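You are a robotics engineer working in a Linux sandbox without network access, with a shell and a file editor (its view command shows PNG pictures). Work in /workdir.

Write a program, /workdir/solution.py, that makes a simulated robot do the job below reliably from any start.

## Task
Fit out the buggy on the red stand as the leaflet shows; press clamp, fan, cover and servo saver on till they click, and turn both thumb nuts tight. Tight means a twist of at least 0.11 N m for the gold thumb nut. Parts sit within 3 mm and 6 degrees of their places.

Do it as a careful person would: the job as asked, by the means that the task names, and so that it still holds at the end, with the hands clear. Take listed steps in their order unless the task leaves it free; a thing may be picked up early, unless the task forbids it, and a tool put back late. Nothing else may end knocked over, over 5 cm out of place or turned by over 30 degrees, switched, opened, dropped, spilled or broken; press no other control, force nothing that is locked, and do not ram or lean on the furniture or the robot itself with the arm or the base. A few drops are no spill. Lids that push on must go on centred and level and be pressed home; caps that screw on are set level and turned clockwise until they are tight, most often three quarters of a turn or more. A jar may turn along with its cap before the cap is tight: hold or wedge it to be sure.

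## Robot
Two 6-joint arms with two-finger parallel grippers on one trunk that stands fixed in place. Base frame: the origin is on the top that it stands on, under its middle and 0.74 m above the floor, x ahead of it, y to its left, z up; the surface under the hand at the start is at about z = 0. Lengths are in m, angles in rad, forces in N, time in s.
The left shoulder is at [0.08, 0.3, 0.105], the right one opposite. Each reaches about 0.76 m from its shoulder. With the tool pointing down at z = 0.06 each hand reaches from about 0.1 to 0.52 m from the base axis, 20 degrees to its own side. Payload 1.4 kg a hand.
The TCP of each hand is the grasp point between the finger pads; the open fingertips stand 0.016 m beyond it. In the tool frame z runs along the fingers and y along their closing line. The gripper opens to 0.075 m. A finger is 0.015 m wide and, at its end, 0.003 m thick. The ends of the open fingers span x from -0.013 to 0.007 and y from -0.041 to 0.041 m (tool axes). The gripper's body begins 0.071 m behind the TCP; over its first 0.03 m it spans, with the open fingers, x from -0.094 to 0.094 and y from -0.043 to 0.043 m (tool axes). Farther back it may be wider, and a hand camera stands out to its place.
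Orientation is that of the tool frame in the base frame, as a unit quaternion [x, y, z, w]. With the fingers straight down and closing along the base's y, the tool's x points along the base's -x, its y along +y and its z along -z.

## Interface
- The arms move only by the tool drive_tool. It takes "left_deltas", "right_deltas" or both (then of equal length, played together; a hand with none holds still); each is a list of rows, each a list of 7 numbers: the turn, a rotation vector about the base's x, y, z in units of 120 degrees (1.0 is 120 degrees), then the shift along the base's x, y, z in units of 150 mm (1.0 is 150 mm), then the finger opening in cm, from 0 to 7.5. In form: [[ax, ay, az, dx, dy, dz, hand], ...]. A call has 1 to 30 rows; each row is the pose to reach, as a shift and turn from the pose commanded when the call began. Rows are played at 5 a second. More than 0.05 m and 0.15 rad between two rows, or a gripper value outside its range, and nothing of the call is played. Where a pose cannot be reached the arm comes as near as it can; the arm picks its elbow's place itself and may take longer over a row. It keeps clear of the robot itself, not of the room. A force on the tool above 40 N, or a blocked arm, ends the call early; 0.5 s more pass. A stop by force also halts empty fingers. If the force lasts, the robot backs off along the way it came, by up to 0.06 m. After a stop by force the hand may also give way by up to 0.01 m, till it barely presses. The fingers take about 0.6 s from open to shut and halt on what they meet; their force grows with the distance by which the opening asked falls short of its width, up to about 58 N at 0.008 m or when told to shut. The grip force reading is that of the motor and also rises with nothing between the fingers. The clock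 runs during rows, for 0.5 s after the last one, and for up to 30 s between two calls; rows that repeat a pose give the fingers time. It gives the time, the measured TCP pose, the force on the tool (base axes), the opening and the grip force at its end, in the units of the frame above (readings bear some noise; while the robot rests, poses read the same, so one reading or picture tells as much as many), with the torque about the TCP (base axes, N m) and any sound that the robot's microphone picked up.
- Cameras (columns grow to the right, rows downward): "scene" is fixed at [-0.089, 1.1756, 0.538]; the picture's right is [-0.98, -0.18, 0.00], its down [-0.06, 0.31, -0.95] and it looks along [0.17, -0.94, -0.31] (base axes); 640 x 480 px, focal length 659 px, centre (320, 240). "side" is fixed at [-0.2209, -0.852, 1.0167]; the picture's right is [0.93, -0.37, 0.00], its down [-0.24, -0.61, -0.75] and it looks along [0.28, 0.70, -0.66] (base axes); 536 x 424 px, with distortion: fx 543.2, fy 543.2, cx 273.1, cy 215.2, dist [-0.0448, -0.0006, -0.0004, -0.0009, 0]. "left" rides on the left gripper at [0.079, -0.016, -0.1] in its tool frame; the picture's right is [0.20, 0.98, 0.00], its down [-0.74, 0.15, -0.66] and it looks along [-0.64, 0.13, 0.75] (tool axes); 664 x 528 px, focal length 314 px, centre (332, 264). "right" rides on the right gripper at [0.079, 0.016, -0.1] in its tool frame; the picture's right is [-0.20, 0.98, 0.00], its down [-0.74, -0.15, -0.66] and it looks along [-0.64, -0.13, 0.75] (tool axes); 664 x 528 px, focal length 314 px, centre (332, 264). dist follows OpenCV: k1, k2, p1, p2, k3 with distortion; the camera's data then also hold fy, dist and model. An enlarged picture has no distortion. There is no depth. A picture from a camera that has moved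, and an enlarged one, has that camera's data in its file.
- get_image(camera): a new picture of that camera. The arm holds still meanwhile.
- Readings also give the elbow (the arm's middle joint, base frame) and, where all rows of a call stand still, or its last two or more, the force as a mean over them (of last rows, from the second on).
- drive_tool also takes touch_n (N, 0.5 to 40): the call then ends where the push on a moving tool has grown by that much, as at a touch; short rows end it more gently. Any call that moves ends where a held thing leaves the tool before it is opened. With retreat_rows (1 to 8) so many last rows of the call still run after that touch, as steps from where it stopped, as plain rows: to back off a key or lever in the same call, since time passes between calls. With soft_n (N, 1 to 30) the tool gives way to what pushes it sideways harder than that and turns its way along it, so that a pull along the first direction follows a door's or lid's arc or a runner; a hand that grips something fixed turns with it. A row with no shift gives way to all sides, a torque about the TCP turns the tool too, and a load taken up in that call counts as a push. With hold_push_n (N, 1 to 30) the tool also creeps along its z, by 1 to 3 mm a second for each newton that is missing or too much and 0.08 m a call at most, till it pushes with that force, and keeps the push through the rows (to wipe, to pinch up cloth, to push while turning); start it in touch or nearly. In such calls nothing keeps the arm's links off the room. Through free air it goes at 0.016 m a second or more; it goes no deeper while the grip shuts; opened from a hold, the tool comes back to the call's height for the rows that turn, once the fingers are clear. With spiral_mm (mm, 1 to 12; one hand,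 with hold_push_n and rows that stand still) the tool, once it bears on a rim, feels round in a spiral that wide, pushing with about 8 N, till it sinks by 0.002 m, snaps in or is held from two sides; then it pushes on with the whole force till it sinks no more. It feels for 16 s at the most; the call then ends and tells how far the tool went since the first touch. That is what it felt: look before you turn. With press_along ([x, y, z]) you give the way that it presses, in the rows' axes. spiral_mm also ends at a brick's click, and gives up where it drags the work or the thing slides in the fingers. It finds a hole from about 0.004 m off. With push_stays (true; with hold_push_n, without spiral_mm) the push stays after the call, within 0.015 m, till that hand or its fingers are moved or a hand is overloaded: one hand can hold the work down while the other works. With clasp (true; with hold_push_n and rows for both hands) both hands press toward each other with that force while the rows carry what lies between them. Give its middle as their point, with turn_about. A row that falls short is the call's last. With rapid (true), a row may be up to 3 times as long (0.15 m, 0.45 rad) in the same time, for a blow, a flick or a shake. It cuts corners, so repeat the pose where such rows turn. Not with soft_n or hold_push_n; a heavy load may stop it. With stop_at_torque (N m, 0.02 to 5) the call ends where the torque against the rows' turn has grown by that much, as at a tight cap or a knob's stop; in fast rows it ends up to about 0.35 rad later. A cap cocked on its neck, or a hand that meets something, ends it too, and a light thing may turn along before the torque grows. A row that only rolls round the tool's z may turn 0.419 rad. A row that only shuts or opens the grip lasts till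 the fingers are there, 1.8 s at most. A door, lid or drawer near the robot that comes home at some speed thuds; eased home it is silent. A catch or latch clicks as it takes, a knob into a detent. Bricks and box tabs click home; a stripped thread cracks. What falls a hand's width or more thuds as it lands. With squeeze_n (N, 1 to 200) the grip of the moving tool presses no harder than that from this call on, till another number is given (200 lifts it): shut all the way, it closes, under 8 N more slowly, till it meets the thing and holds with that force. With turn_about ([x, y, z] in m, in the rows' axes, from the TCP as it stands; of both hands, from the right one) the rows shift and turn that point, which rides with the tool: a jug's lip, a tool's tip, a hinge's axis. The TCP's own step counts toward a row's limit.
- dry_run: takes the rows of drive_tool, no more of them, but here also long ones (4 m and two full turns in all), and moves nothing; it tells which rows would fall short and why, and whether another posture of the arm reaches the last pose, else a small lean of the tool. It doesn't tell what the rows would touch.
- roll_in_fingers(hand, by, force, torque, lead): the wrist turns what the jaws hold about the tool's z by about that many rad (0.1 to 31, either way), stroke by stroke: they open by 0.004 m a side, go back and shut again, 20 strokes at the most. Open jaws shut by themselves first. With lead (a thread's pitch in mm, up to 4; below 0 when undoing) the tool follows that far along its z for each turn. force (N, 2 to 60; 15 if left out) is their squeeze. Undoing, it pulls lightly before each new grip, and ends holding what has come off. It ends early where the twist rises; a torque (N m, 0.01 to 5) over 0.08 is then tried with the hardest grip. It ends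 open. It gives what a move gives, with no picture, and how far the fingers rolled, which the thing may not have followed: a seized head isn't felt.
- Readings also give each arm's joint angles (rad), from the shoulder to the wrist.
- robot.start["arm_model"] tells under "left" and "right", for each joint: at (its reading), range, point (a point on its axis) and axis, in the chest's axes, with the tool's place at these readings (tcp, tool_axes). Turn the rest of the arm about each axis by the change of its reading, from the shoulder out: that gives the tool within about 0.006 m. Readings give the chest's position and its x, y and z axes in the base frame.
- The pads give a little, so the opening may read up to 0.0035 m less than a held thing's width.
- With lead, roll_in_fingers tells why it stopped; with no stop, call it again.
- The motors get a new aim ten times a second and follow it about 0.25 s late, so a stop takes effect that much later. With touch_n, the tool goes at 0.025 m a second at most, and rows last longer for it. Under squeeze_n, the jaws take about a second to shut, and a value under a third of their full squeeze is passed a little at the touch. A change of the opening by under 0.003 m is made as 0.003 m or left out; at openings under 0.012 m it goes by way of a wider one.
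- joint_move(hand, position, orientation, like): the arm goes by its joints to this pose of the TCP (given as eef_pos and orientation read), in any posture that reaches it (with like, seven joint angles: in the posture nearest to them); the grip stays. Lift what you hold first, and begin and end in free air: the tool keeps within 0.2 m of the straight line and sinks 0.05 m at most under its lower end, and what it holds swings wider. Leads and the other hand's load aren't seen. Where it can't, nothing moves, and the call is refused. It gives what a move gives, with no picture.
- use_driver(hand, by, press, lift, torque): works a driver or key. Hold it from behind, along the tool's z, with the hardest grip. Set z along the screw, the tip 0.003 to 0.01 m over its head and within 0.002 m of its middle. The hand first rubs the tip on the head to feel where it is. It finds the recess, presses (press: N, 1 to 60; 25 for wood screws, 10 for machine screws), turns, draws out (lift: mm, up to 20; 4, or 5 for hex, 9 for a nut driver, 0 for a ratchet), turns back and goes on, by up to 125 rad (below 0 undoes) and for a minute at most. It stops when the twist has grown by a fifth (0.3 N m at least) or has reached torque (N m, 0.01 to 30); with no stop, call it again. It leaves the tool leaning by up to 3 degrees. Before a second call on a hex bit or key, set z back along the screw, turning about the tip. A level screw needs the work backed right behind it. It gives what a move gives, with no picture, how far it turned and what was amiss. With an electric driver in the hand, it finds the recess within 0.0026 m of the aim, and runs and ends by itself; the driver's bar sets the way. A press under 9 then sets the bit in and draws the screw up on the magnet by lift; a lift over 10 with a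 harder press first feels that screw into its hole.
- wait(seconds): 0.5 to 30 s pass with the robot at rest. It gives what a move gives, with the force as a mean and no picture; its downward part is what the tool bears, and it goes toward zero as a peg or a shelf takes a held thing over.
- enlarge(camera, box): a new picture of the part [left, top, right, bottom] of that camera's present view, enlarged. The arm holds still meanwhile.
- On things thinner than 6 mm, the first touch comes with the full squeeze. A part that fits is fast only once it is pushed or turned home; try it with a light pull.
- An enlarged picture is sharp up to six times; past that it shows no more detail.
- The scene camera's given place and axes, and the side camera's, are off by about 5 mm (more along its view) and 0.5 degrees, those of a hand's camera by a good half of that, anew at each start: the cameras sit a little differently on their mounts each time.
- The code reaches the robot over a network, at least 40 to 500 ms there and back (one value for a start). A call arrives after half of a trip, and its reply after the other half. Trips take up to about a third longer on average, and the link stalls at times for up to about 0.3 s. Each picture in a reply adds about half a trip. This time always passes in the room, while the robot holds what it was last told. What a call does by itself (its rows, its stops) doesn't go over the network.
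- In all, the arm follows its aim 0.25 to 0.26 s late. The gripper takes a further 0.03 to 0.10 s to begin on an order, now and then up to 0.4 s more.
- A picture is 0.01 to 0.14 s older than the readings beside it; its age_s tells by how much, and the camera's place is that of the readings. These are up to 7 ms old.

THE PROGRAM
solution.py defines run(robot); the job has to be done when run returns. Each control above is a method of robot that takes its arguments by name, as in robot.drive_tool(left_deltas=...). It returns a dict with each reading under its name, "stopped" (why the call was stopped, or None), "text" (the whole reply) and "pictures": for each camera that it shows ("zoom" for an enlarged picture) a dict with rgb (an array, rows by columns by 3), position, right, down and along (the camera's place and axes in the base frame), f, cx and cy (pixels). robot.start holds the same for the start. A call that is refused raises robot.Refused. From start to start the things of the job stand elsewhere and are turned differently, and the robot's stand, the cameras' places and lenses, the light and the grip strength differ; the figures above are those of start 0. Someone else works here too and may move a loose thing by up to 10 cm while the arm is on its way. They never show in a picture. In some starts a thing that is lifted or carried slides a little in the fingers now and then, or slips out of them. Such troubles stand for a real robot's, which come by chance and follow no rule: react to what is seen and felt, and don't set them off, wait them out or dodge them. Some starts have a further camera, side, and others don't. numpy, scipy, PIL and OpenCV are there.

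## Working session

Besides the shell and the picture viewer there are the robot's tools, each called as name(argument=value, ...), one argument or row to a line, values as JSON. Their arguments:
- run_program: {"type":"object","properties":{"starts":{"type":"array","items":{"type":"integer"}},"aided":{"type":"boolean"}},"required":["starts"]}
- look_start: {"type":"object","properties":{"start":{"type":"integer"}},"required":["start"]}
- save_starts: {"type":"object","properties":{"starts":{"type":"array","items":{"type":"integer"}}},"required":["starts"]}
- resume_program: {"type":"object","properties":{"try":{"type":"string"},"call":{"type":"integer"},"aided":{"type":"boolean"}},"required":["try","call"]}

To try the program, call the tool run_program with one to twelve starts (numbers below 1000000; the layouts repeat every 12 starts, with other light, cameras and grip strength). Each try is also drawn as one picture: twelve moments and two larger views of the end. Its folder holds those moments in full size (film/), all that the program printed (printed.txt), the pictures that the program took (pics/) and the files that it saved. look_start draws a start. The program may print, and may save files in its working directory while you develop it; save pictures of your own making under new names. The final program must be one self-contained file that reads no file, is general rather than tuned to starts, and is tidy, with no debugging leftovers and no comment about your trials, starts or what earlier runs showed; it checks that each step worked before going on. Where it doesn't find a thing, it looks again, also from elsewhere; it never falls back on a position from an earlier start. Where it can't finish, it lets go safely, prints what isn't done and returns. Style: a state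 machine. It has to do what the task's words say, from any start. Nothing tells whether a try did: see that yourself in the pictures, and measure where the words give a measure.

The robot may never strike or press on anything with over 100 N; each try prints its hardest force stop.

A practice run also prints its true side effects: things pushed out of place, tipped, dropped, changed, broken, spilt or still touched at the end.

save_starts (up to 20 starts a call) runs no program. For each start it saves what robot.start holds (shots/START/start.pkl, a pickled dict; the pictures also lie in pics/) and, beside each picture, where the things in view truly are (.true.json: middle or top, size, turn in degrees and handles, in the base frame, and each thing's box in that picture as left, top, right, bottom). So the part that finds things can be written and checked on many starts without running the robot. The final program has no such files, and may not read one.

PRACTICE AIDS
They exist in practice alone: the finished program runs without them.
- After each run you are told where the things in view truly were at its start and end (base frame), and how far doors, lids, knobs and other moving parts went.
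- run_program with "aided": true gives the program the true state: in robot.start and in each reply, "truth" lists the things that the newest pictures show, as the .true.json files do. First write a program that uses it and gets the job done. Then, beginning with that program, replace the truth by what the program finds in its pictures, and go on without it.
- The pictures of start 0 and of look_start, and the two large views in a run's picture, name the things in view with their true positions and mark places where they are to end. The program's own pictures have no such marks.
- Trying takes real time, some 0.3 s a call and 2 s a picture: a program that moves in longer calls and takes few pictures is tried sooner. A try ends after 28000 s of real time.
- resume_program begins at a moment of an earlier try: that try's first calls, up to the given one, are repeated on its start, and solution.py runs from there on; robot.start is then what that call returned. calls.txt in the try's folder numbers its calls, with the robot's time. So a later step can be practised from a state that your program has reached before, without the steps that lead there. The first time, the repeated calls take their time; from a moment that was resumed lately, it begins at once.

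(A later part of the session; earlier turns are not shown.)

```bash
cd /workdir; cat src/s5_planning.py; sed -n 1,330p src/s7_grasps.py
```

```text
from s3_models import *  # DEV
from s4_vision import *  # DEV

# ----------------------------------------------------------------------------------------------------------------------
# Room for the arms
# ----------------------------------------------------------------------------------------------------------------------
def distance_to(things, points, reach=FIELD_REACH):
    """Distance of points from the nearest of some (shape, pose) pairs, up to reach."""
    columns = np.ascontiguousarray(points.reshape(-1, 3).T)
    distance = np.full(columns.shape[1], reach)
    places, lows, highs = map(np.array, zip(*[(where, shape.low, shape.high) for shape, where in things]))
    middles = np.einsum('kij,kj->ki', places[:, :3, :3], lows + highs) / 2 + places[:, :3, 3]
    halves = np.einsum('kij,kj->ki', np.abs(places[:, :3, :3]), highs - lows) / 2 + reach
    for k in np.nonzero(((middles + halves > columns.min(1)) & (middles - halves < columns.max(1))).all(1))[0]:
        near = np.nonzero((np.abs(columns - middles[k, :, None]) < halves[k, :, None]).all(0))[0]
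        if len(near):
            local = places[k, :3, :3].T @ (columns.take(near, 1) - places[k, :3, 3:])
            distance[near] = np.minimum(distance[near], things[k][0].distance(local))
    return distance.reshape(points.shape[:-1])


def placed(frames, spheres):
    """Spheres given in a frame, for each of a stack of such frames."""
    centres = apply(frames, spheres[:, :3])
    return np.concatenate([centres, np.broadcast_to(spheres[:, 3:], centres.shape[:-1] + (1,))], -1)


def sphere_gap(a, b):
    """The least gap between many spheres and some others, for each of a stack; gaps over 0.1 are not told apart."""
    a = np.ascontiguousarray(np.swapaxes(a, -1, -2), np.float32)
    if b.ndim == 2:
        stack = (*range(a.ndim - 2), -1)
        outside = np.maximum(a[..., :3, :].min(stack) - b[:, :3], b[:, :3] - a[..., :3, :].max(stack))
        b = b[norm(np.maximum(outside, 0)) < 0.2]
    b = np.float32(b)
    squares = -2 * b[..., :3] @ a[..., :3, :] + (a[..., :3, :] ** 2).sum(-2, keepdims=True) + norm(b[..., :3])[..., None] ** 2
    return ((np.sqrt(np.abs(squares)) - b[..., 3:]).min(-2, initial=1) - a[..., 3, :]).min(-1)


def finger_cloud(gap, points=FINGER_POINTS):
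    one = points + Y * gap / 2
    return np.vstack([one, one * (1, -1, 1)])


@functools.lru_cache(maxsize=40)
def finger_spheres(gap):
    rows = [((0, 2, 12), (0, 6, -14), 9), ((-14, 4, -2), (-24, 6, -14), 9), ((-4, 10, -28), (-34, 10, -28), 15),
            ((-6, 14, -54), (-80, 14, -60), 20)]
    one = np.vstack([beads(*row) for row in rows]) + (0, gap / 2, 0, 0)
    return np.vstack([one, one * (1, -1, 1, 1)])


def arm_spheres(hand, frames, gap):
    """Spheres round the links, the palm and the fingers."""
    links = [placed(frames[k], spheres) for k, spheres in LINK_SPHERES]
    return links + [placed(frames[6], palm_spheres(hand)), placed(frames[6], finger_spheres(gap))]


def own_room(hand, q, gap):
    """How far a posture is from those that the robot refuses, as it keeps well off its own body."""
    frames = link_frames(hand, q)
    upper, _, wrist, _, palm, _ = arm_spheres(hand, frames, 0)
    fingers = placed(frames[6], np.pad(finger_cloud(gap, FINGER_EDGES), ((0, 0), (0, 1))))
    spheres = np.concatenate([wrist - (0, 0, 0, 0.011), palm - (0, 0, 0, 0.005), fingers + (0, 0, 0, 0.001)], -2)
    return np.minimum((distance_to(KEEP_OUT, spheres[..., :3]) - spheres[..., 3]).min(-1),
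                      sphere_gap(spheres, np.concatenate([upper, placed(frames[0], SHOULDER)], -2)))


class Space:
    """Tells how much room an arm has in given postures, with its fingers and what they hold."""

    def __init__(self, arm, things, other, gap, load=None):
        self.arm, self.things, self.other, self.gap, self.outline = arm, things, other, gap, FINGER_POINTS
        self.load = None if load is None else np.c_[load, np.zeros(len(load))]

    def room(self, spheres):
        distance = distance_to(self.things, spheres[..., :3])
        distance[distance > 0.99 * FIELD_REACH] = 1
        return (np.minimum(distance, spheres[..., 2]) - spheres[..., 3]).min(-1)

    def body(self, q, frames=None):
        """Room round the arm up to the palm; the links are known less well and count as thicker."""
        frames = frames or self.arm.frames(q)
        upper, fore, wrist, neck, palm, fingers = arm_spheres(self.arm.hand, frames, self.gap)
        ahead = ((frames[4] - frames[0])[..., :3, 3] * frames[0][..., :3, 0]).sum(-1)
        links, outer = np.concatenate([fore, wrist, neck], -2), np.concatenate([palm, fingers], -2)
        gaps = [self.room(palm), self.room(links) - 0.006, self.room(upper[..., 2:, :]) - 0.006,
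                1.5 * (own_room(self.arm.hand, q, self.gap) - self.arm.shyness), sphere_gap(outer, upper),
                sphere_gap(outer, fore) - 0.004, sphere_gap(np.concatenate([upper, links, outer], -2), self.other) - 0.02, ahead - 0.03]
        return np.min(gaps, 0)

    def fingers(self, tools, gap=None, things=None):
        """Room round the fingers themselves, the table left aside."""
        cloud = finger_cloud(self.gap if gap is None else gap, self.outline)
        return distance_to(self.things if things is None else things, apply(tools, cloud), 0.02).min(-1)

    def all(self, q):
        """Room for travelling."""
        frames = self.arm.frames(q)
        room = np.minimum(self.body(q, frames), self.room(placed(frames[6], finger_spheres(self.gap))) + 0.003)
        if self.load is not None:
            load = placed(frames[6], self.load)
            links = np.concatenate([placed(frames[k], spheres) for k, spheres in LINK_SPHERES[:2]], -2)
            room = np.min([room, self.room(load), sphere_gap(load, self.other) - 0.01, sphere_gap(load, links)], 0)
        return room

    def clear_way(self, a, b, ends, margin):
        """Whether the straight way between two postures is free; near the ends of the trip less room will do."""
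        q = np.linspace(a, b, int(joint_span(b - a) / 0.012) + 2)
        need = np.min([np.minimum(margin, room - 0.001 + 0.2 * joint_span(q - end)) for end, room in ends], 0)
        return all((self.all(q[k::4]) >= need[k::4]).all() for k in (2, 0, 1, 3) if len(q) > k)

    def route(self, start, goal):
        """Postures that lead from start to goal with as much room as is easily had; None if there is no way."""
        ends = list(zip((start, goal), self.all(np.array([start, goal]))))
        if self.clear_way(start, goal, ends, 0.022):
            return [start, goal]
        for margin, tries in ((0.022, 150), (0.014, 250), (0.008, 800)):
            way = self.joined([self.climbs(q, ends, margin) for q in (start, goal)], ends, margin, tries)
            if way:
                return self.shortened(way, ends, margin)
        return None

    def climbs(self, q, ends, margin):
        """The ways from a posture straight up to several heights, as far as they are free."""
        ways = [[q]]
        for higher, reach in zip(*self.arm.solve(pose(p=Z * [[0.03], [0.07], [0.12]]) @ self.arm.tool(q))):
            if reach < 0.01 or not self.clear_way(ways[-1][-1], higher, ends, margin):
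                break
            ways.append(ways[-1] + [higher])
        return ways

    def joined(self, trees, ends, margin, tries):
        """Grows two trees of ways till they meet."""
        for out, back in sorted(itertools.product(*trees), key=lambda pair: len(pair[0] + pair[1])):
            if self.clear_way(out[-1], back[-1], ends, margin):
                return out + back[::-1]
        (start, _), (goal, _) = ends
        random = np.random.default_rng(tries)
        for count in range(tries):
            grown, other = trees[count % 2], trees[1 - count % 2]
            centre = grown[random.integers(len(grown))][-1] if count % 3 else start + random.random() * (goal - start)
            aim = centre + (0, -0.15, 0, 0, 0, 0) + random.normal(size=6) * random.uniform(0.05, 0.3 + count / 600)
            aim = np.clip(aim, LOWER + 0.02, UPPER - 0.02)
            branch = min(grown, key=lambda path: joint_span(path[-1] - aim))
            if self.all(aim[None])[0] < margin or not self.clear_way(branch[-1], aim, ends, margin):
                continue
            grown.append(branch + [aim])
            for path in sorted(other, key=lambda path: joint_span(path[-1] - aim))[:2]:
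                if self.clear_way(aim, path[-1], ends, margin):
                    way = grown[-1] + path[::-1]
                    return way[::-1] if count % 2 else way
        return None

    def shortened(self, way, ends, margin):
        short = [way[0]]
        while len(way) > 1:
            k = next(k for k in range(len(way) - 1, 0, -1) if k == 1 or self.clear_way(way[0], way[k], ends, margin))
            way = way[k:]
            short.append(way[0])
        return short


def joint_span(change):
    """About how far the hand travels for a change of the joints."""
    return norm(change * (0.45, 0.45, 0.35, 0.27, 0.18, 0.12))
from s6_arm import *  # DEV

# ----------------------------------------------------------------------------------------------------------------------
# What is known of the bench, and the choice of grasps
# ----------------------------------------------------------------------------------------------------------------------
TIP = np.array([0.0005, 0, FINGERTIP])
PARKED = {hand: np.array([0.9 * SIDE[hand], -0.3, 1.2, 1.3, 0, 0]) for hand in HANDS}


class Part:
    def __init__(self, kind, where):
        self.kind, self.where, self.seat = kind, where, None

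    @property
    def thing(self):
        return self.kind.shape, self.where

    @property
    def middle(self):
        return apply(self.where, self.kind.shape.middle)


class Bench:
    """The arms and all things round them, in the buggy's frame."""

    def __init__(self, arms):
        self.arms, self.parts, self.buggy, self.table = arms, [], [], None
        self.random = np.random.default_rng(0)

    def fixtures(self):
        feet = [(ARM_FOOT, arm.base @ pose(p=arm_base(hand) * (1, 1, 0))) for hand, arm in self.arms.items()]
        return [*self.buggy, (MAST, self.arms['left'].base), *feet]

    def things(self, without=None):
        return self.fixtures() + [self.table.clutter] + [part.thing for part in self.parts if part is not without]

    def screens(self, camera, lens, arm=None, q=None):
        """The pixels of a picture that known things take up. A hand's camera is given with its arm and that arm's posture."""
        things = [(shape, inv(camera) @ where) for shape, where in self.fixtures() + [part.thing for part in self.parts]]
        spheres = [arm_spheres(other.hand, other.frames(other.q), OPEN) for other in self.arms.values() if other is not arm]
        if arm:
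            spheres.append(arm_spheres(arm.hand, arm.frames(q), 0)[:2])
            things.append((hand_shape(round(arm.gap / MM)), inv(arm.mount)))
        return lens.cover(things, placed(inv(camera), np.vstack(sum(spheres, []))))

    def other(self, arm):
        return next(other for other in self.arms.values() if other is not arm)

    def space(self, arm, gap=0.0):
        other = self.other(arm)
        spheres = np.vstack(arm_spheres(other.hand, other.frames(other.q), OPEN))
        load = apply(arm.held, skin(arm.load.kind)) if arm.load else None
        return Space(arm, self.things(arm.load), spheres, max(gap, arm.gap), load)

    def park(self, arm):
        if joint_span(arm.q - PARKED[arm.hand]) > 0.04:
            self.move(arm, PARKED[arm.hand])

    def travel(self, arm, q, gap=None):
        """Moves an arm to a posture, once the other one is out of the way."""
        self.park(self.other(arm))
        self.move(arm, q, gap)

    def move(self, arm, q, gap=None):
        way = self.space(arm, gap or 0.0).route(arm.q, q)
        if way is None:
            raise Trouble(f'the {arm.hand} arm has no free way')
        arm.sag = np.zeros(6)
        arm.follow([posture for corner in way[1:-1] for posture in (corner, corner)] + [q], gap)
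        if joint_span(arm.q - q) > 0.012:
            note('off after travel', (arm.q - q) * 1000)  # DEV
            arm.relax()
            arm.follow([q])

    def planned_space(self, arm, without):
        """The room that an arm will have once the other one is parked."""
        other = self.other(arm)
        spheres = np.vstack(arm_spheres(other.hand, other.frames(PARKED[other.hand]), OPEN))
        return Space(arm, self.things(without), spheres, OPEN)


@functools.cache
def skin(kind):
    """Points all over a part."""
    points = np.vstack([kind.shape.surface(6 * MM)[0], kind.shape.corners])
    return points[np.unique(np.rint(points / (4 * MM)), axis=0, return_index=True)[1]]


@functools.cache
def grasps(kind):
    """All ways to hold a kind of part, its symmetry aside: the tool's poses in its frame, the widths, the costs, and the
    further costs of seating it that way. The saver's arm is best seen where it points to the camera's side."""
    most = 138 if len(kind.rests) > 1 else 48
    tilts = np.arange(-most, most + 1, 6) * DEG
    found = []
    for number, (heading, width, places) in enumerate(kind.grips + kind.pinches):
        firm = number < len(kind.grips)
        for (rank, place), spin in itertools.product(enumerate(places), (0, np.pi) if kind.turns == 1 else (0,)):
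            r = rot(2, np.pi / 2 - heading + spin) @ DOWN @ rot(1, tilts)
            cost = 0.25 * (rank > 0) + min((norm(place[:2]) / 0.02) ** 2, 1 + norm(place[:2]) / 0.03) + (not firm)
            tools = pose(r, place - r @ TIP + Z * 0.0055 * np.abs(np.sin(tilts))[:, None] * (kind is STRAP))
            found += [(tool, width, cost, 2.5 * (kind is SAVER and tool[1, 0] < 0) if firm else np.inf) for tool in tools]
    if kind is MOTOR:
        rolls = [pose(p=0.018 * Z) @ pose(rot(0, angle * DEG)) @ pose(p=-0.018 * Z) for angle in (-32, -16, 16, 32)]
        found += [(roll @ tool, width, cost + 0.5, 0) for roll in rolls for tool, width, cost, _ in found[::2]]
    return tuple(map(np.array, zip(*found)))


def shortage(room, enough):
    """A cost that begins where the room is less than enough and grows as it runs out."""
    return np.where(room > 0, 6 * np.maximum(1 - room / enough, 0) ** 2, np.inf)


def lean_costs(tools):
    lean = np.arccos(np.clip(-tools[..., 2, 2], -1, 1))
    return np.where(lean < 75 * DEG, (lean / 0.5) ** 2, np.inf)


def table_costs(hand, tools):
    """The cost of the hand's lean and of its nearness to the table."""
    palm = palm_spheres(hand)
    heights = [tools[..., 2, :3] @ points.T + tools[..., 2, 3:] for points in (palm[:, :3], finger_cloud(0.03)[::2])]
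    return (lean_costs(tools) + shortage((heights[0] - palm[:, 3]).min(-1) - 0.002, 0.012)
            + shortage(heights[1].min(-1) - 0.0003, 0.002))


def failure_costs(arm, tools):
    """Poses like those in which something has gone wrong are the last to be tried again."""
    gaps = [apart(failed, tools) for failed in arm.failures]
    return sum(3 * np.exp(-(distance / 0.03) ** 2 - (angle / 0.35) ** 2) for distance, angle in gaps)


def hold_costs(space, tools, widths, seated=False):
    """How hard it is to have the hand in these poses, and by how much each finger can then open."""
    shape = tools.shape[:-2]
    tools, widths = tools.reshape(-1, 4, 4), np.broadcast_to(widths, shape).ravel()
    q, margin = space.arm.solve(tools)
    costs = shortage(margin - 0.02, 0.12) + lean_costs(tools) * (3 if seated else 1) + failure_costs(space.arm, tools)
    plays, enough = np.zeros(len(tools)), 0.002 if seated else 0.005
    for width in np.unique(widths):
        use = np.nonzero(np.isfinite(costs) & (widths == width))[0]
        if len(use):
            space.gap = min(OPEN, width + 0.012)
            costs[use] += shortage(space.body(q[use]) - 0.002, 0.012)
            costs[use] += shortage(apply(tools[use], finger_cloud(width, FINGER_EDGES))[..., 2].min(-1) - 0.0003, 0.002)
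            use = use[np.isfinite(costs[use])]
        if len(use):
            shut, narrow, wide = [space.fingers(tools[use], width + 2 * play) for play in (0, 0.003, 0.007)]
            options = [shortage(np.minimum(shut, narrow) - 0.0005, enough) + 0.7,
                       shortage(np.min([shut, narrow, wide], 0) - 0.0005, enough)]
            costs[use] += np.min(options, 0)
            plays[use] = np.where(options[0] < options[1], 0.003, 0.007)
    return costs.reshape(shape), plays.reshape(shape)


def along(offsets, spacing=0.004):
    """Points on the way from the origin through some others."""
    ends = [np.zeros(3), *offsets]
    return np.vstack([np.linspace(a, b, int(norm(b - a) / spacing) + 2)[1:] for a, b in zip(ends, ends[1:])])


def ways_out(tool, loaded):
    """Ways on which the hand may leave a pose, as offsets from it, the plainest first."""
    back = -tool[:3, 2]
    level = unit(np.cross(tool[:3, 1], Z))
    level = level if level @ back >= 0 else -level
    for height in (0.045, 0.03, 0.07):
        yield [Z * height]
        if back[2] < 0.99:
            yield [back * height]
    for length in (0.02, 0.04, 0.06, 0.09, 0.13):
        for angle in (0, 25, -25, 50, -50, 75, -75, 110, -110, 180) if loaded else (0, 180):
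            slide = rot(2, angle * DEG) @ level * length + Z * 0.003
            yield [Z * 0.003, slide, slide + Z * 0.035]


def onward_room(space, tool, heading):
    """The room on the best of some straight ways on from a pose; there is none where that pose lies in a pocket."""
    ways = unit([Z, -tool[:3, 2], heading])[:, None] * [[0.015], [0.03], [0.05], [0.07]]
    q, margin = space.arm.solve(pose(p=ways.reshape(-1, 3)) @ tool)
    return np.where(margin > 0, space.all(q), 0.006).reshape(3, -1).min(1).max() - 0.003


def way_out(space, tool, gap, load=None, part=None):
    """The best way between a pose and free air, and its cost. The open fingers have to pass the part."""
    space.gap, space.load = gap, None if load is None else np.c_[load, np.zeros(len(load))]
    best = np.inf, None
    for rank, offsets in enumerate(ways_out(tool, load is not None)):
        if 0.04 * rank >= best[0]:
            break
        tools = pose(tool[:3, :3], tool[:3, 3] + along(offsets))
        q, margin = space.arm.solve(tools)
        if margin.min() < 0.02:
            continue
        room = space.all(q[-1:])[0]
        cost = 0.04 * rank + shortage(room - 0.006, 0.012)
        rooms = (lambda: space.fingers(tools[1:]).min(),
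                 lambda: space.body(q).min() / 2,
                 lambda: onward_room(space, tools[-1], offsets[-1]) if room < 0.025 else room,
                 lambda: distance_to(space.things, apply(tools[1:], load), 0.02).min() + 0.001 if part is None
                 else space.fingers(tools, things=[part]).min() + 0.003)
        for least in rooms:
            if cost < best[0]:
                cost += shortage(least(), 0.005)
        if cost < best[0]:
            best = cost, offsets
    space.load = None
    return best


class Hold:
    """A grasp of a part at one place, with the opening of the fingers and the ways of the open and the loaded hand."""

    def __init__(self, space, kind, index, where, seated=False):
        self.arm, self.index, self.where, self.seated = space.arm, index, where, seated
        self.grasp, self.width, cost, _ = [values[index] for values in grasps(kind)]
        self.tool = shifted(where @ self.grasp, Z * (kind.drop + 0.0015) * seated)
        room_cost, play = hold_costs(space, self.tool, self.width, seated)
        self.gap, self.cost = min(OPEN, self.width + 2 * play), (cost + room_cost) * (1.5 if seated else 1)
        if np.isfinite(self.cost):
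            cost, self.open_way = way_out(space, self.tool, self.gap, part=(kind.shape, where))
            self.cost += cost
        if np.isfinite(self.cost):
            lift = Z * (kind.entry + 0.003) * seated
            cost, way = way_out(space, shifted(self.tool, lift), self.width, apply(inv(self.grasp), skin(kind)))
            self.cost, self.loaded_way = self.cost + cost, way and [lift + offset for offset in way]


def rough_costs(space, kind, places, seated=False):
    """The cost of each grasp (columns) at each place (rows), the ways in and out aside."""
    tools, widths, costs, seating_costs = grasps(kind)
    room_costs = hold_costs(space, shifted(places[:, None] @ tools, Z * (kind.drop + 0.0015) * seated), widths, seated)[0]
    return (room_costs + costs + seating_costs) * 1.5 if seated else room_costs + costs


def cheapest(rough, exact, tries=8):
    """Works out the choices with the least rough costs till none can be better; `exact` gives a cost and a result."""
    best = np.inf, None
    for count, index in enumerate(np.argsort(rough)[:4 * tries]):
        if rough[index] >= best[0] - 0.3 or count >= tries and best[1] is not None:
            break
        best = min(best, exact(index), key=lambda choice: choice[0])
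    return best


class Options:
    """An arm's grasps of a part at one place, rated roughly; they are worked out in full on demand."""

    def __init__(self, space, kind, where, seated=False):
        self.space, self.kind, self.seated, self.holds = space, kind, seated, {}
        self.places = where @ kind.alike
        self.table = rough_costs(space, kind, self.places, seated)
        self.costs = self.table.min(0)

    def work_out(self, index, row):
        return Hold(self.space, self.kind, index, self.places[row], self.seated)

    def hold(self, index):
        """The cost of a grasp, and the grasp."""
        def exact(row):
            hold = self.work_out(index, row)
            return hold.cost, hold

        if index not in self.holds:
            self.holds[index] = cheapest(self.table[:, index], exact, 1)
        return self.holds[index]


NUT_GAP = 0.03


def turning_arc(space, seat):
    """The longest free run of tool poses clockwise round a stud. The hand leans so that the wrist is over the stud."""
    r, space.gap = DOWN @ rot(1, -14 * DEG), NUT_GAP
    tools = seat @ flat(0, 0, 0.0055, -np.arange(96) * 7.5 * DEG) @ pose(r, -r @ TIP)
    q, margin = space.arm.solve(tools)
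    free = (margin > 0.05) & (space.body(q) > 0.005) & (space.fingers(tools) > 0.002)
    runs = ndimage.label(free)[0]
    return tools[free & (runs == np.bincount(runs, free).argmax())]


# ----------------------------------------------------------------------------------------------------------------------
# Moves: straight to the goal, or by way of a free place on the table for another grasp or the other arm
# ----------------------------------------------------------------------------------------------------------------------
STAGING_COST, WORST_HOLD = 2.0, 6.0


def openness_costs(bench, points, without):
    """How hard it is to get at things that lie at these points of the table."""
    room = distance_to(bench.things(without), points[:, None] * (1, 1, 0) + Z * [[0.012], [0.045], [0.09]]).min(1)
    room = np.minimum(room, bench.table.openness(points) + 0.02)
    reach = np.array([norm((points - apply(arm.base, arm_base(hand)))[:, :2]) for hand, arm in bench.arms.items()])
    far = (np.maximum(np.maximum(0.22 - reach, reach - 0.44), 0) / 0.05) ** 2
    return shortage(room - 0.012, 0.06) + far.min(0)


def table_grid(step):
    x, y = np.meshgrid(np.arange(-0.3, 0.3, step), np.arange(-0.36, 0.36, step))
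    return np.c_[x.ravel(), y.ravel(), 0 * x.ravel()]


def free_places(bench, part, away):
    """Poses on the open table, well away from some points, in which a part may be put down, and their costs."""
    points = table_grid(0.025)
    costs = openness_costs(bench, points, part) + norm(points - part.middle)
    costs += sum(shortage(norm((points - point)[:, :2]) - 0.12, 0.08) for point in away)
    chosen = []
    for k in np.argsort(costs)[:np.count_nonzero(costs < costs.min() + 3)]:
        if all(norm(points[k] - points[j]) > 0.04 for j in chosen):
            chosen.append(k)
    yaws = np.arange(18) * 20 * DEG
    places = flat(points[chosen, :1], points[chosen, 1:2], 0, yaws)[:, :, None] @ part.kind.rests
    costs = np.broadcast_to(costs[chosen, None, None], places.shape[:3]).ravel()
    places = places.reshape(-1, 4, 4)
    room = distance_to(bench.things(part), apply(places, skin(part.kind)[::9])).min(-1)
    return places, costs + shortage(room - 0.01, 0.02)


def reach_costs(arm, tools):
    """A quick guess at how awkward tool poses are."""
    local = inv(arm.base) @ tools
    margin = inverse(arm.hand, local)[1]
    near = norm((local[..., :3, 3] - arm_base(arm.hand))[..., :2]) - 0.12
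    return shortage(margin - 0.03, 0.15) + shortage(near, 0.1) + table_costs(arm.hand, tools)


def resting(kind, where):
    """The pose on the table that lies nearest to a given one."""
    rest = kind.rests[np.argmax(kind.rests[:, 2, :3] @ where[2, :3])]
    turned = flat(0, 0, 0, yaw_of(where @ inv(rest))) @ rest
```

```bash
cd /workdir; sed -n 330,400p src/s7_grasps.py; cat src/s10_finder.py
```

```text
    turned = flat(0, 0, 0, yaw_of(where @ inv(rest))) @ rest
    return shifted(turned, (apply(where, kind.shape.middle) - apply(turned, kind.shape.middle)) * (1, 1, 0))


def release_poses(kind, places, grasp):
    """A part that is turned over is let go on an edge, where it rights itself, so that the hand need not lean so far."""
    if len(kind.rests) == 1:
        return places
    tools = places @ grasp
    lean = np.arctan2(-tools[..., 2, 0], -tools[..., 2, 2])
    tipped = tools @ pose(rot(1, np.sign(lean) * np.clip(np.abs(lean) - 25 * DEG, 0, 18 * DEG))) @ inv(grasp)
    return shifted(tipped, -Z * apply(tipped, kind.shape.corners)[..., 2].min(-1, keepdims=True))


def best_holds(options, count=4):
    """Some of the cheapest grasps that also serve on the open table, for each way that the part can lie there."""
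    tools, found = grasps(options.kind)[0], {}
    for rest in options.kind.rests:
        costs = options.costs + table_costs(options.space.arm.hand, release_poses(options.kind, rest, tools) @ tools)
        usable = (index for index in np.argsort(costs)[:4 * count] if np.isfinite(costs[index]) and options.hold(index)[1])
        found.update({index: options.hold(index)[1] for index in itertools.islice(usable, count)})
    return list(found.values())


def turnovers(kind):
    """The slanting grasps with which a part can be turned over, rated with the moves that are then still to come."""
    if len(kind.rests) == 1:
        return []
    return [types.SimpleNamespace(grasp=tool, width=width, cost=10) for tool, width, cost, _ in zip(*grasps(kind))
            if cost < 0.1 and abs(tool[1, 1]) > 0.9 and np.cos(52 * DEG) < -tool[2, 2] < np.cos(38 * DEG)]


def staged_move(bench, part, firsts, goals, away=()):
    """The best move to a free place with one of some (space, hold) pairs, rated with the move that can follow it."""
    kind = part.kind
    lasts = [(goal.space, hold) for goal in goals for hold in best_holds(goal) + turnovers(kind)]
    if not firsts or not lasts:
        return np.inf, None
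    places, place_costs = free_places(bench, part, away)
    releases = [release_poses(kind, places, hold.grasp)[:, None] for _, hold in firsts]
    variants = [places[:, None] @ kind.alike[::max(1, kind.turns // 4)]] * len(lasts)
    visits = list(zip(firsts + lasts, releases + variants))

    def rated(costs, among):
        drops, lifts = costs[:len(firsts)], costs[len(firsts):]
        return drops, place_costs[among] + lifts.min(0) + STAGING_COST

    drops, after = rated(np.array([hold.cost + reach_costs(space.arm, poses @ hold.grasp).min(1)
                                   for (space, hold), poses in visits]), slice(None))
    rough = drops.min(0) + after
    short = np.argsort(rough)[:min(150, np.isfinite(rough).sum())]
    drops, after = rated(np.array([hold.cost + hold_costs(space, poses[short] @ hold.grasp, hold.width)[0].min(1)
                                   for (space, hold), poses in visits]), short)

    def exact(k):
        row = drops[:, k].argmin()
        space, first = firsts[row]
        drop = Hold(space, kind, first.index, releases[row][short[k], 0])
        return first.cost + drop.cost + after[k], (first, drop)

    return cheapest(drops.min(0) + after, exact, 4)


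def direct_move(pick, goal):
    def exact(index):
        (pick_cost, first), (goal_cost, last) = pick.hold(index), goal.hold(index)
        return pick_cost + goal_cost, (first, last)

    return cheapest(pick.costs + goal.costs, exact)


from s9_handling import *  # DEV
from devtruth import judge  # DEV

# ----------------------------------------------------------------------------------------------------------------------
# The table: how high unknown things may stand on it
# ----------------------------------------------------------------------------------------------------------------------
CELL = 0.008


class Table:
    def __init__(self, base):
        """Till the table is seen, all ahead of the arms' feet counts as piled up, and more so towards the back."""
        grid = np.stack(np.meshgrid(np.arange(-0.16, 0.8, CELL), np.arange(-0.85, 0.9, CELL), 0, indexing='ij'), -1)[:, :, 0]
        ahead = grid[..., 0]
        self.base, self.corner, self.cells = base, grid[0, 0], apply(base, grid)
        self.heights = np.where(ahead > 0.14, np.clip(0.12 + 2.2 * (ahead - 0.47), 0.12, 0.5), 0)
        self.bare, self.beyond = np.zeros((2,) + ahead.shape, bool)
        reach = np.min([norm((grid - arm_base(hand))[..., :2]) for hand in HANDS], 0)
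        self.within_reach = self.cells[(ahead > -0.05) & (reach < 0.62)]

    def clutter(self):
        solid = np.where(self.heights < 0.025, ndimage.grey_opening(self.heights, (3, 3)), self.heights)
        return Relief(self.corner, CELL, solid), self.base

    def lower(self, cells, heights):
        self.heights[cells] = np.minimum(self.heights[cells], heights)
        vars(self).pop('clutter', None)

    def carve(self, record):
        """Nothing stands where the line of sight to bare wood passes."""
        wood = cv2.erode(np.uint8(record.colours & colour_bit('wood') > 0), np.ones((5, 5)))
        _, labels, sizes, _ = cv2.connectedComponentsWithStats(wood)
        wood = (sizes[labels, cv2.CC_STAT_AREA] > 1200) & (labels > 0)
        seen, up = np.float32(apply(inv(record.camera), self.cells)), np.float32(record.camera[2, :3])
        self.bare |= record.pick(wood, record.project(seen), False)
        cells, levels = self.heights > 0, np.arange(0, record.camera[2, 3], CELL, dtype=np.float32)
        free = record.pick(wood, record.project(seen[cells, None] + levels[:, None] * up), False)
        self.lower(cells, np.where(free, levels, np.inf).min(1))

    def trim(self):
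        """Nothing stands beyond the table's edges."""
        ends = [np.nonzero(self.bare.sum(axis) > 5)[0][[0, -1]] for axis in (1, 0)]
        self.beyond[:] = True
        self.beyond[tuple(slice(first + 2, last - 1) for first, last in ends)] = False
        self.lower(self.beyond, 0)

    def lean_back(self):
        """The wall that seems to stand behind the buggy is the leaflet's easel, which leans back by 30 degrees."""
        deep = ndimage.binary_opening(self.heights > 0.1, np.ones((10, 1)))
        fronts, columns = deep.argmax(0), np.arange(deep.shape[1])
        middle = (np.abs(self.cells[fronts, columns, 1]) < 0.13) & deep.any(0)
        if middle.sum() > 20:
            line = np.polyval(stats.siegelslopes(fronts[middle], columns[middle]), columns)
            runs = ndimage.label(ndimage.binary_closing(deep.any(0) & (fronts > line - 2.5), np.ones(8)))[0]
            depth = (np.arange(len(deep))[:, None] - line) * CELL
            easel = (runs == np.median(runs[middle])) & (runs > 0) & (depth > -2 * CELL)
            self.lower(easel, np.clip(0.02 + 1.8 * depth[easel], 0.015, 0.3))

    def is_off(self, points):
        """Whether points lie beyond the table's edges."""
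        index = (apply(inv(self.base), points) - self.corner)[..., :2] / CELL
        return ndimage.map_coordinates(np.uint8(self.beyond), np.moveaxis(index, -1, 0), order=0, mode='nearest') > 0

    def backdrop(self, record):
        """Marks what shows beyond the table's edges, where no wood can be seen round a part."""
        pixels = np.stack(np.meshgrid(*[np.arange(0, size, 4) + 1.5 for size in record.size]), -1)
        rays = record.rays(pixels) @ record.camera[:3, :3].T
        off = self.is_off(record.camera[:3, 3] + rays * record.camera[2, 3] / np.maximum(-rays[..., 2:], 0.01))
        off = cv2.resize(np.uint8(off), record.size.tolist(), interpolation=cv2.INTER_NEAREST)
        record.colours = record.colours | off * (record.colours > 0) * np.int32(colour_bit('backdrop'))

    def account_for(self, shape, where, margin):
        """A known thing is no clutter."""
        local = apply(inv(where), self.cells + Z * apply(where, shape.middle)[2])
        cells = norm(np.maximum(np.maximum(shape.low - local, local - shape.high), 0)) < margin
        self.bare |= cells
        self.lower(cells, 0)

    def openness(self, points):
        """How far the bare table reaches round some points."""
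        index = (apply(inv(self.base), points) - self.corner)[:, :2].T / CELL
        return ndimage.map_coordinates(ndimage.distance_transform_edt(ndimage.binary_closing(self.bare)), index, order=1) * CELL


# ----------------------------------------------------------------------------------------------------------------------
# Finding the buggy and the parts
# ----------------------------------------------------------------------------------------------------------------------
SMALL_LENS = Lens(LENS[2] / 3, LENS[:2] / 3, np.int32(LENS[:2] / 1.5))
KIT_RANGE, PROOF = 0.46, 0.38


@functools.cache
def buggy_marks():
    """Points of each of the buggy's telling colours that show from above."""
    points, normals, colours = BUGGY.surface(10 * MM)
    eye, random = 10 * Z, np.random.default_rng(0)
    shown = (normals[:, 2] > 0.7) & (BUGGY.cast(eye, unit(points - eye).T)[0] * (norm(points - eye) - 0.001) < 1)
    return {name: np.float32(random.choice(points[shown & (colours == COLOUR_NAMES.index(name))], 30))
            for name in ('blue', 'stand', 'black', 'plate')}


def buggy_guess(record, cells, random):
    """The pose on the table at which a picture shows all the buggy's colours best, after its score."""
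    gaps = {name: cv2.distanceTransform(np.uint8(record.colours & colour_bit(name) == 0), cv2.DIST_L2, 3).clip(0, 999)
            for name in buggy_marks()}
    places = np.c_[random.choice(cells, 40000)[:, :2], random.uniform(0, 2 * np.pi, 40000)]
    for leeway in (0.05, 0.035, 0.02, 0.012, 0.012):
        local, scores = np.float32(inv(record.camera) @ flat(places[:, 0], places[:, 1], 0, places[:, 2])), 1
        for name, marks in buggy_marks().items():
            nearness = np.where(record.colours > 0, np.exp(-(gaps[name] / (leeway * record.f)) ** 2), 0.3)
            scores = scores * record.pick(nearness, record.project(apply(local, marks)), 0.3).mean(1)
        best = places[np.argsort(-scores)[:150]]
        places = (best[:, None] + random.normal(size=(150, 40, 3)) * leeway * np.array([0.25, 0.25, 2.5])).reshape(-1, 3)
    return scores.max(), flat(*best[0, :2], 0, best[0, 2])


def find_buggy(bench):
    """Looks down on one stretch of the table after another; gives an arm that has seen the buggy, and the buggy's pose."""
    for (ahead, aside), arm in itertools.product(((0.3, 0.15), (0.3, 0.35), (0.3, 0), (0.42, 0.2), (0.2, 0.5)), bench.arms.values()):
        target = np.array([ahead, aside * SIDE[arm.hand], 0])
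        patch = bench.table.within_reach[norm(bench.table.within_reach - target) < 0.2][::7]
        _, able, q = best_view(bench, [arm], patch, np.ones(len(patch)), [0.34, 0.38], [60, 70, 80], 0.05)
        if able:
            bench.travel(arm, q, OPEN)
            sight = arm.look()
            record = Record(sight.views[0], sight.camera, bench.screens(sight.camera, sight.views[0], arm, sight.q))
            score, where = buggy_guess(record, bench.table.within_reach, bench.random)
            note('buggy guess', arm.hand, score, where[:2, 3] * 1000, yaw_of(where) / DEG)  # DEV
            if score > 0.14:
                return arm, where
    raise Trouble('the buggy is not to be seen')


def under_buggy(points):
    return (np.abs(points[..., :2]) < BUGGY.high[:2] + 0.02).all(-1)


@functools.cache
def patterns(kind):
    return [Pattern(kind.shape, rest, kind.turns) for rest in kind.rests[:2]]


def clearness(camera, lens, screened, points):
    """How well points show in a picture, from 0 to 1."""
    seen = apply(inv(camera), points)
    steepness = (camera[2, 3] - points[:, 2]) / norm(seen)
    return (1 - lens.pick(screened, lens.project(seen), 1)) * np.clip(2.4 - 4 * norm(seen), 0, 1) * (0.6 + 0.4 * steepness)


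def best_view(bench, arms, points, worth, distances, elevations, margin=0.03):
    """The arm and the posture from which the most of some points show, and the worth of those that do."""
    targets, choices = bench.random.choice(points, 200, p=worth / worth.sum()), [(0, 0, None, None)]
    for arm in arms:
        for q in free_views(bench, arm, targets, distances, elevations, margin, 60):
            camera = arm.tool(q) @ arm.mount
            gain = worth @ clearness(camera, SMALL_LENS, bench.screens(camera, SMALL_LENS, arm, q), points)
            choices.append((gain / (4 + joint_span(q - arm.q)), gain, arm, q))
    return max(choices, key=lambda choice: choice[0])[1:]


class Finder:
    """Looks over the table for the parts that are not accounted for."""

    def __init__(self, bench):
        self.bench, cells = bench, bench.table.within_reach
        self.cells = cells[(norm(cells) < KIT_RANGE) & (BUGGY.distance(cells.T) > 0.005)]
        self.forget()

    def forget(self, near=None):
        """Begins anew, as things have moved; they are looked for first near a given point."""
        self.records, self.inspected, self.looks = [], [], np.zeros(len(self.cells))
        self.interest = np.ones(len(self.cells)) if near is None else 0.3 + 8 * np.exp(-(norm(self.cells - near * (1, 1, 0)) / 0.12) ** 2)

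    def missing(self):
        return [kind for kind in KIT if sum(part.kind is kind for part in self.bench.parts) < len(kind.seats)]

    def record(self, sight, view):
        screened = self.bench.screens(sight.camera, view, sight.arm, sight.q)
        record = Record(view, sight.camera, cv2.dilate(screened, np.ones((5, 5))))
        self.bench.table.backdrop(record)
        return record

    def trim(self):
        self.bench.table.trim()
        self.bench.table.lean_back()
        on_table = ~self.bench.table.is_off(self.cells)
        self.cells, self.looks, self.interest = self.cells[on_table], self.looks[on_table], self.interest[on_table]
        for record in self.records:
            self.bench.table.backdrop(record)

    def keep(self, sight):
        record = self.record(sight, sight.views[0])
        self.records.append(record)
        self.looks += clearness(record.camera, record, np.uint8(record.colours == 0), self.cells + Z * 0.006)
        self.bench.table.carve(record)

    def visit(self, arm, q, detail=None):
        self.bench.travel(arm, q, OPEN)
        sight = arm.look([None] if detail is None else [None, zoom_on(arm, detail)])
        fit_buggy(self.bench, sight)
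        self.keep(sight)
        return sight

    def explore(self, least, enough=1.8):
        """Takes the view that shows the most of what has been seen the least; tells whether there was one worth taking."""
        worth = self.interest * np.maximum(1 - self.looks / enough, 0) ** 2
        worth *= np.where(under_buggy(self.cells), 5, 1)
        if not worth.any():
            return False
        gain, arm, q = best_view(self.bench, self.bench.arms.values(), self.cells[worth > 0] + Z * 0.006, worth[worth > 0],
                                 [0.2, 0.26, 0.33, 0.42], [15, 22, 30, 45, 60, 75, 88])
        note('explore', gain, worth.sum())  # DEV
        if gain > least:
            self.visit(arm, q)
        return gain > least

    def has_room(self, kind, where):
        """Whether a part could lie there, for all that is known."""
        things, middle = self.bench.fixtures() + [part.thing for part in self.bench.parts], apply(where, kind.shape.middle)
        return (distance_to(things, apply(where, skin(kind)[::3])).min() > -0.004
                and all(norm((part.middle - middle) * (1, 1, 0.5)) > 0.014 for part in self.bench.parts))

    def guesses(self):
        """Where the missing parts seem to lie, the clearest first: score, kind and pose."""
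        taken = [part.thing for part in self.bench.parts] + self.bench.fixtures()
        cells = self.cells[distance_to(taken, self.cells + Z * 0.004) > 0.003]
        found = [(score, kind, where) for kind in self.missing() for pattern in patterns(kind)
                 for score, where in pattern.best(pattern.likely(cells, self.records), self.records, 5)]
        return sorted(found, key=lambda guess: -guess[0])

    def follow_up(self, least, tries, proof):
        """Has a close look at each guess that is clear enough, unless that spot has had its tries."""
        before = list(self.inspected)
        for score, kind, where in self.guesses():
            middle = apply(where, kind.shape.middle)
            had, fresh = [sum(norm(middle - spot) < 0.015 for spot in spots) for spots in (before, self.inspected[len(before):])]
            if score > least and kind in self.missing() and had < tries and not fresh and self.has_room(kind, where):
                self.inspected.append(middle)
                note('guess', kind.name, score, middle[:2] * 1000)  # DEV
                self.inspect(kind, where, proof)

    def inspect(self, kind, where, proof=PROOF):
        """Looks closely at a spot where a part may lie, and adds what lies there to the bench if that is clear enough.

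        Less than the full proof will do only under the buggy, where a part never shows as a whole.
        """
        points = apply(where, skin(kind))[::5]
        distances = np.array([0.15, 0.19, 0.24]) + kind.shape.radius / 2
        _, arm, q = best_view(self.bench, self.bench.arms.values(), points, np.ones(len(points)), distances, [15, 25, 35, 50, 65])
        if arm:
            score, part = self.identify(self.visit(arm, q, corners_round(kind, where, 0.025)), Part(kind, where))
            note('identified', score, part and part.kind.name)  # DEV
            if part and score > (proof if under_buggy(part.middle) else PROOF):
                self.bench.parts.append(part)
                self.bench.table.account_for(*part.thing, 0.012 + 0.5 * part.kind.shape.high[2])

    def identify(self, sight, guess):
        """The missing part that a close view shows best near a guess, after its score."""
        records = [self.record(sight, sight.views[-1])]
        near = self.cells[norm(self.cells - guess.middle * (1, 1, 0)) < 0.012 + guess.kind.shape.radius / 6]
        found = sorted([(score, kind, where) for kind in self.missing() for pattern in patterns(kind)
                        for score, where in pattern.best(near, records, 1) if self.has_room(kind, where)], key=lambda f: -f[0])
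        found = [f for f in found[:6] if f[0] > max(0.2, 0.7 * found[0][0])]
        pattern = max(patterns(guess.kind), key=lambda pattern: pattern.rest[2, :3] @ guess.where[2, :3])
        place = np.r_[guess.middle[:2], yaw_of(guess.where @ inv(pattern.rest))]
        best = 0, None
        for score, kind, where in found + [(pattern.scores(place[None], records)[0], guess.kind, guess.where)]:
            part = Part(kind, where)
            if np.sqrt(score) > best[0]:
                fit = fit_part(self.bench, sight, part, [0.004, 0.004, 0.001, 0.006, 0.006, 0.15], 0.015)
                part.where = resting(kind, sight.camera @ fit.where)
                judge(part, score, fit)  # DEV
                best = max(best, (np.sqrt(score) * fit.score * min(1, fit.points / 60), part), key=lambda choice: choice[0])
        return best
```

```bash
cd /workdir; grep -n "TROUBLE\|MOVE\|CHECKPOINT\|rake \|aside\|identified\|missing" runs/040_start59/out.txt | sed -n '/342\|343/,$p' | cut -c1-150 | awk 'NR<75' | tail -62; ls runs/040_start59 | grep -v "^fit" | tr '\n' ' '
```

```text
353:387 1665s MOVE receiver left 0.04 6.0 > 0.2 6.0 seat 0 tip [0 0 7.0] w 24.0
358:396 1673s CHECKPOINT seat 4
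381:430 1713s CHECKPOINT choose 5
382:430 1716s rake cover [-102.7 264.5 9.5] inf
383:430 1724s MOVE servo left 1.47 0 > 1.34 0 [150.0 40.0 0] 0 tip [0 -6.0 23.0] w 54.0
390:451 1746s CHECKPOINT choose 5
391:451 1753s rake cover [-102.7 264.5 9.5] 12.5
392:451 1753s MOVE strap left 0 0 > 12.5 0 [-15.5 263.7 3.0] [-15.5 -26.8 0] tip [0 0 6.0] w 11.5
401:466 1781s aside 0 [-200.0 65.0 0]
407:479 1797s identified 0.89 cover
408:480 1798s CHECKPOINT choose 5
409:480 1811s rake cover [-129.3 266.4 9.5] 15.1
410:480 1811s MOVE strap left 0.7 24.0 > 14.4 24.0 [-44.7 288.7 3.0] [-13.2 -49.3 0] tip [0 0 8.2] w 11.5
420:497 1836s aside 0.7 [-300.0 90.0 0]
434:511 1856s identified 0.83 cover
435:512 1857s CHECKPOINT choose 5
436:512 1861s rake cover [-137.6 221.8 9.5] 7.9
437:512 1861s MOVE strap left 0.18 12.0 > 7.8 12.0 [-61.6 264.8 3.0] [-0 -31.0 0] tip [0 0 7.1] w 11.5
446:530 1893s aside 0.18 [-300.0 90.0 0]
456:544 1911s identified 0.84 cover
457:545 1912s CHECKPOINT choose 5
458:545 1914s rake cover [-142.5 198.4 9.5] 9.4
459:545 1914s MOVE strap left 0.85 12.0 > 8.6 12.0 [-174.1 80.4 3.0] [8.0 29.9 0] tip [0 -13.0 7.1] w 11.5
468:562 1935s aside 0.85 [-300.0 90.0 0]
476:575 1948s identified 0.89 cover
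477:576 1949s CHECKPOINT choose 5
478:576 1952s rake cover [-134.5 218.6 9.5] 10.0
479:576 1952s MOVE strap left 0.18 12.0 > 9.8 12.0 [-165.7 102.1 3.0] [8.0 29.9 0] tip [0 0 7.1] w 11.5
488:592 1971s aside 0.18 [-300.0 90.0 0]
502:603 1986s identified 0.74 cover
503:604 1987s CHECKPOINT choose 5
504:604 1989s rake cover [-127.8 237.4 9.5] inf
505:605 1990s CHECKPOINT choose 5
506:605 1990s TROUBLE there is no way to take the cover
514:609 1997s identified 0.87 cover
515:610 1998s CHECKPOINT choose 5
516:610 1998s TROUBLE there is no way to take the cover
528:613 2005s identified 0.8 cover
529:614 2005s CHECKPOINT choose 5
530:614 2006s TROUBLE there is no way to take the cover
534:618 2013s identified 0.86 cover
535:619 2014s CHECKPOINT choose 5
536:619 2014s TROUBLE there is no way to take the cover
544:622 2017s identified 0.84 cover
545:623 2018s CHECKPOINT choose 5
546:623 2018s TROUBLE there is no way to take the cover
556:627 2024s identified 0.87 cover
557:628 2025s CHECKPOINT choose 5
558:628 2025s TROUBLE there is no way to take the cover
566:631 2028s identified 0.84 cover
567:632 2029s CHECKPOINT choose 5
568:632 2029s TROUBLE there is no way to take the cover
578:636 2035s identified 0.79 cover
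579:637 2036s CHECKPOINT choose 5
580:637 2036s TROUBLE there is no way to take the cover
588:641 2042s identified 0.9 cover
589:642 2042s CHECKPOINT choose 5
590:642 2042s TROUBLE there is no way to take the cover
600:645 2046s identified 0.87 cover
601:646 2046s CHECKPOINT choose 5
602:646 2047s TROUBLE there is no way to take the cover
603:647 2047s CHECKPOINT recover 5
calls.txt ck112.pkl ck122.pkl ck139.pkl ck159.pkl ck181.pkl ck189.pkl ck210.pkl ck248.pkl ck277.pkl ck286.pkl ck306.pkl ck324.pkl ck351.pkl ck362.pkl ck387.pkl ck396.pkl ck430.pkl ck451.pkl ck480.pkl ck512.pkl ck545.pkl ck576.pkl ck604.pkl ck605.pkl ck610.pkl ck614.pkl ck619.pkl ck623.pkl ck628.pkl ck632.pkl ck637.pkl ck642.pkl ck646.pkl ck647.pkl film film.png log.pkl out.txt pics printed.txt solution.py 
```

```bash
cd /workdir; sed -n '400,534p' src/s7_grasps.py
```

```text
def first_holds(picks):
    return [(pick.space, hold) for pick in picks for hold in best_holds(pick)]


def next_move(bench, part, picks, goals, away=()):
    """The cost of bringing a part to a goal, and the holds for taking it up and for putting it down next, if there are any."""
    moves = [direct_move(*pair) for pair in zip(picks, goals)]
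    if min(cost for cost, _ in moves) > min(p.costs.min() for p in picks) + min(g.costs.min() for g in goals) + STAGING_COST:
        moves.append(staged_move(bench, part, first_holds(picks), goals, away))
    return min(moves, key=lambda choice: choice[0])


# ----------------------------------------------------------------------------------------------------------------------
# Raking: a part that the fingers cannot get at is pushed into the open with the edge or the end of the strap
# ----------------------------------------------------------------------------------------------------------------------
RAKE_HEIGHTS, RAKE_GAP = (0.003, 0.0075), 0.006
RAKE_EDGES = [(yaw, (0.01 * np.cos(yaw), 0.089 - overlap), 0.002 / (overlap - 0.008) * 2.5)
              for yaw in (0, np.pi) for overlap in (0.04, 0.025, 0.013)] + [(-np.pi / 2, (0, 0.089), 1.5)]


def plight(bench, part, points):
    """How bad it is for a part to lie at these points: how far they are from the open table, and how open that is."""
    grid = table_grid(0.015)
    return (openness_costs(bench, grid, part) + 60 * norm(points[:, None] - grid)).min(1)


def handiness(bench, part, places):
    """A quick guess at the cost of the best grasp of a part at each of some places."""
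    tools, widths, costs, _ = grasps(part.kind)
    some = np.nonzero(costs < 1.2)[0][::3] if len(costs) < 200 else np.nonzero(costs < 0.2)[0][::2]
    places, best = places[:, None] @ part.kind.alike[::max(1, part.kind.turns // 8)], np.inf
    for arm in bench.arms.values():
        space = bench.planned_space(arm, part)
        space.outline = FINGER_POINTS[::6]
        best = np.minimum(best, [(hold_costs(space, place[:, None] @ tools[some], widths[some])[0] + costs[some]).min()
                                 for place in places])
    return best


def strokes(bench, part):
    """Poses of the strap at the start of a push, its shifts, and the costs; the best first."""
    obstacles = [thing for thing in bench.things(part) if thing[0] is not STRAP.shape]
    points, middle, rake = apply(part.where, skin(part.kind)), part.middle * (1, 1, 0), skin(STRAP)[::3]
    low = points[points[:, 2] < points[:, 2].min() + 0.012] - middle
    headings, lengths = np.arange(24) * 15 * DEG, np.array([0.025, 0.045, 0.07, 0.1, 0.135, 0.175])
    ends = middle + rot(2, headings)[:, None, :, 0] * lengths[:, None]
    plights = plight(bench, part, np.vstack([middle, *ends]))
    squeeze, found = min(0.003, distance_to(obstacles, points, 0.02).min()) - 0.0012, []
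    for heading, end_costs in zip(headings, plights[1:].reshape(24, -1)):
        way, local = rot(2, heading) @ X, low @ rot(2, heading)
        steps = np.arange(0.005, lengths[-1] + 0.011, 0.005)
        free = np.minimum.accumulate(distance_to(obstacles, points[::2] + steps[:, None, None] * way, 0.02).min(1))
        rolls = 4 * (way @ part.where[:3, 1]) ** 2 if part.kind is MOTOR else 0
        for yaw, at, way_cost in RAKE_EDGES:
            start = flat(0, 0, RAKE_HEIGHTS[0], yaw) @ flat(-at[0], -at[1])
            span = apply(start, STRAP.shape.corners)[:, 1]
            faced = local[(local[:, 1] > span.min() - 0.002) & (local[:, 1] < span.max() + 0.002)]
            rear = faced[:, 0].min()
            touch = faced[faced[:, 0] < rear + 0.004, 1]
            askew = max(touch.min(), -touch.max(), 0) / 0.015
            start = flat(*middle[:2], 0, heading) @ shifted(start, X * (rear - RAKE_GAP))
            swept = apply(start, rake) + np.r_[0, steps][::2, None, None] * way
            rises = np.subtract(RAKE_HEIGHTS, RAKE_HEIGHTS[0])
            rooms = np.minimum.accumulate([distance_to(obstacles, swept + Z * rise, 0.02).min(1) for rise in rises], 1)
            room_costs = shortage(rooms - 0.001, 0.007) + rises[:, None] * 200
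            for length, end_cost in zip(lengths, end_costs):
                k = int(length / 0.005)
                level = room_costs[:, k // 2 + 1].argmin()
                cost = (0.7 * end_cost + rolls + (way_cost + askew ** 2) * (0.5 + 10 * length) + 3 * length
                        + room_costs[level, k // 2 + 1] + 0.3 * shortage(free[k] + 0.002, 0.008))
                if end_cost < plights[0] + 1 and free[k] > squeeze and np.isfinite(cost):
                    found.append((shifted(start, Z * rises[level]), way * length, cost, end_cost < plights[0] - 0.7))
    shifts = list({tuple(shift) for _, shift, *_ in found})
    after = dict(zip(shifts, handiness(bench, part, pose(p=shifts) @ part.where))) if found else {}
    found = [(start, shift + unit(shift) * RAKE_GAP, cost + min(after[tuple(shift)], 12))
             for start, shift, cost, gains in found if gains or after[tuple(shift)] < WORST_HOLD]
    return sorted(found, key=lambda stroke: stroke[2])


class Sweep:
    """A grasp of the strap for one stroke, with the loaded hand's way to its start."""

    def __init__(self, space, index, where, shift, cost, pushed):
        self.arm, self.index, self.where, self.shift, self.pushed = space.arm, index, where, shift, pushed
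        self.grasp, self.width = grasps(STRAP)[0][index], grasps(STRAP)[1][index]
        self.tool, things = where @ self.grasp, space.things
        space.things = things + [pushed.thing]
        way_cost, self.loaded_way = way_out(space, self.tool, self.width, apply(inv(self.grasp), skin(STRAP)))
        self.cost, space.things = cost + way_cost, things


class Sweeps(Options):
    """An arm's grasps of the strap for pushing a part."""

    def __init__(self, space, pushed, choices):
        space.things, space.gap = [thing for thing in space.things if thing[1] is not pushed.where], 0.012
        self.space, self.kind, self.pushed, self.holds = space, STRAP, pushed, {}
        self.choices = [(start @ variant, shift, cost) for start, shift, cost in choices for variant in STRAP.alike]
        starts, shifts, costs = map(np.array, zip(*self.choices))
        tools, _, grasp_costs, _ = grasps(STRAP)
        usable = np.rint(np.arccos(np.clip(-tools[:, 2, 2], -1, 1)) / (6 * DEG)) % 2 == 0
        self.table = costs[:, None] + np.where(usable, 0.3 * (grasp_costs + lean_costs(tools)), np.inf)
        worst = np.zeros_like(self.table)
        for share in (0, 1, 0.5, 0.25, 0.75):
            for cells in np.array_split(np.argwhere(np.isfinite(self.table + worst)), 10):
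                row, column = cells.T
                poses = shifted(starts[row], share * shifts[row]) @ tools[column]
                worst[row, column] = np.maximum(worst[row, column], self.hardships(poses) if len(row) else 0)
        self.table += worst
        self.costs = self.table.min(0)

    def hardships(self, tools):
        q, margin = self.space.arm.solve(tools)
        costs, fingers = shortage(margin - 0.03, 0.12) + failure_costs(self.space.arm, tools), finger_cloud(0.012, FINGER_POINTS[::6])
        for room in (lambda use: distance_to(self.space.things + [self.pushed.thing], apply(tools[use], fingers), 0.02).min(-1),
                     lambda use: self.space.body(q[use])):
            use = np.isfinite(costs)
            if use.any():
                costs[use] += shortage(room(use) - 0.003, 0.01)
        return costs

    def work_out(self, index, row):
        return Sweep(self.space, index, *self.choices[row][:2], self.table[row, index], self.pushed)


def rake_move(bench, part, strap, picks):
    """The cost of pushing a part, and the holds for the next move with the strap on the way to that, if there are any."""
    choices = strokes(bench, part)
    for some in filter(None, (choices[:60], choices[60:200], choices[200:])):
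        sweeps = [Sweeps(bench.planned_space(pick.space.arm, strap), part, some) for pick in picks]
        cost, move = next_move(bench, strap, picks, sweeps, [part.middle])
        if move:
            return cost, move
    return np.inf, None
```

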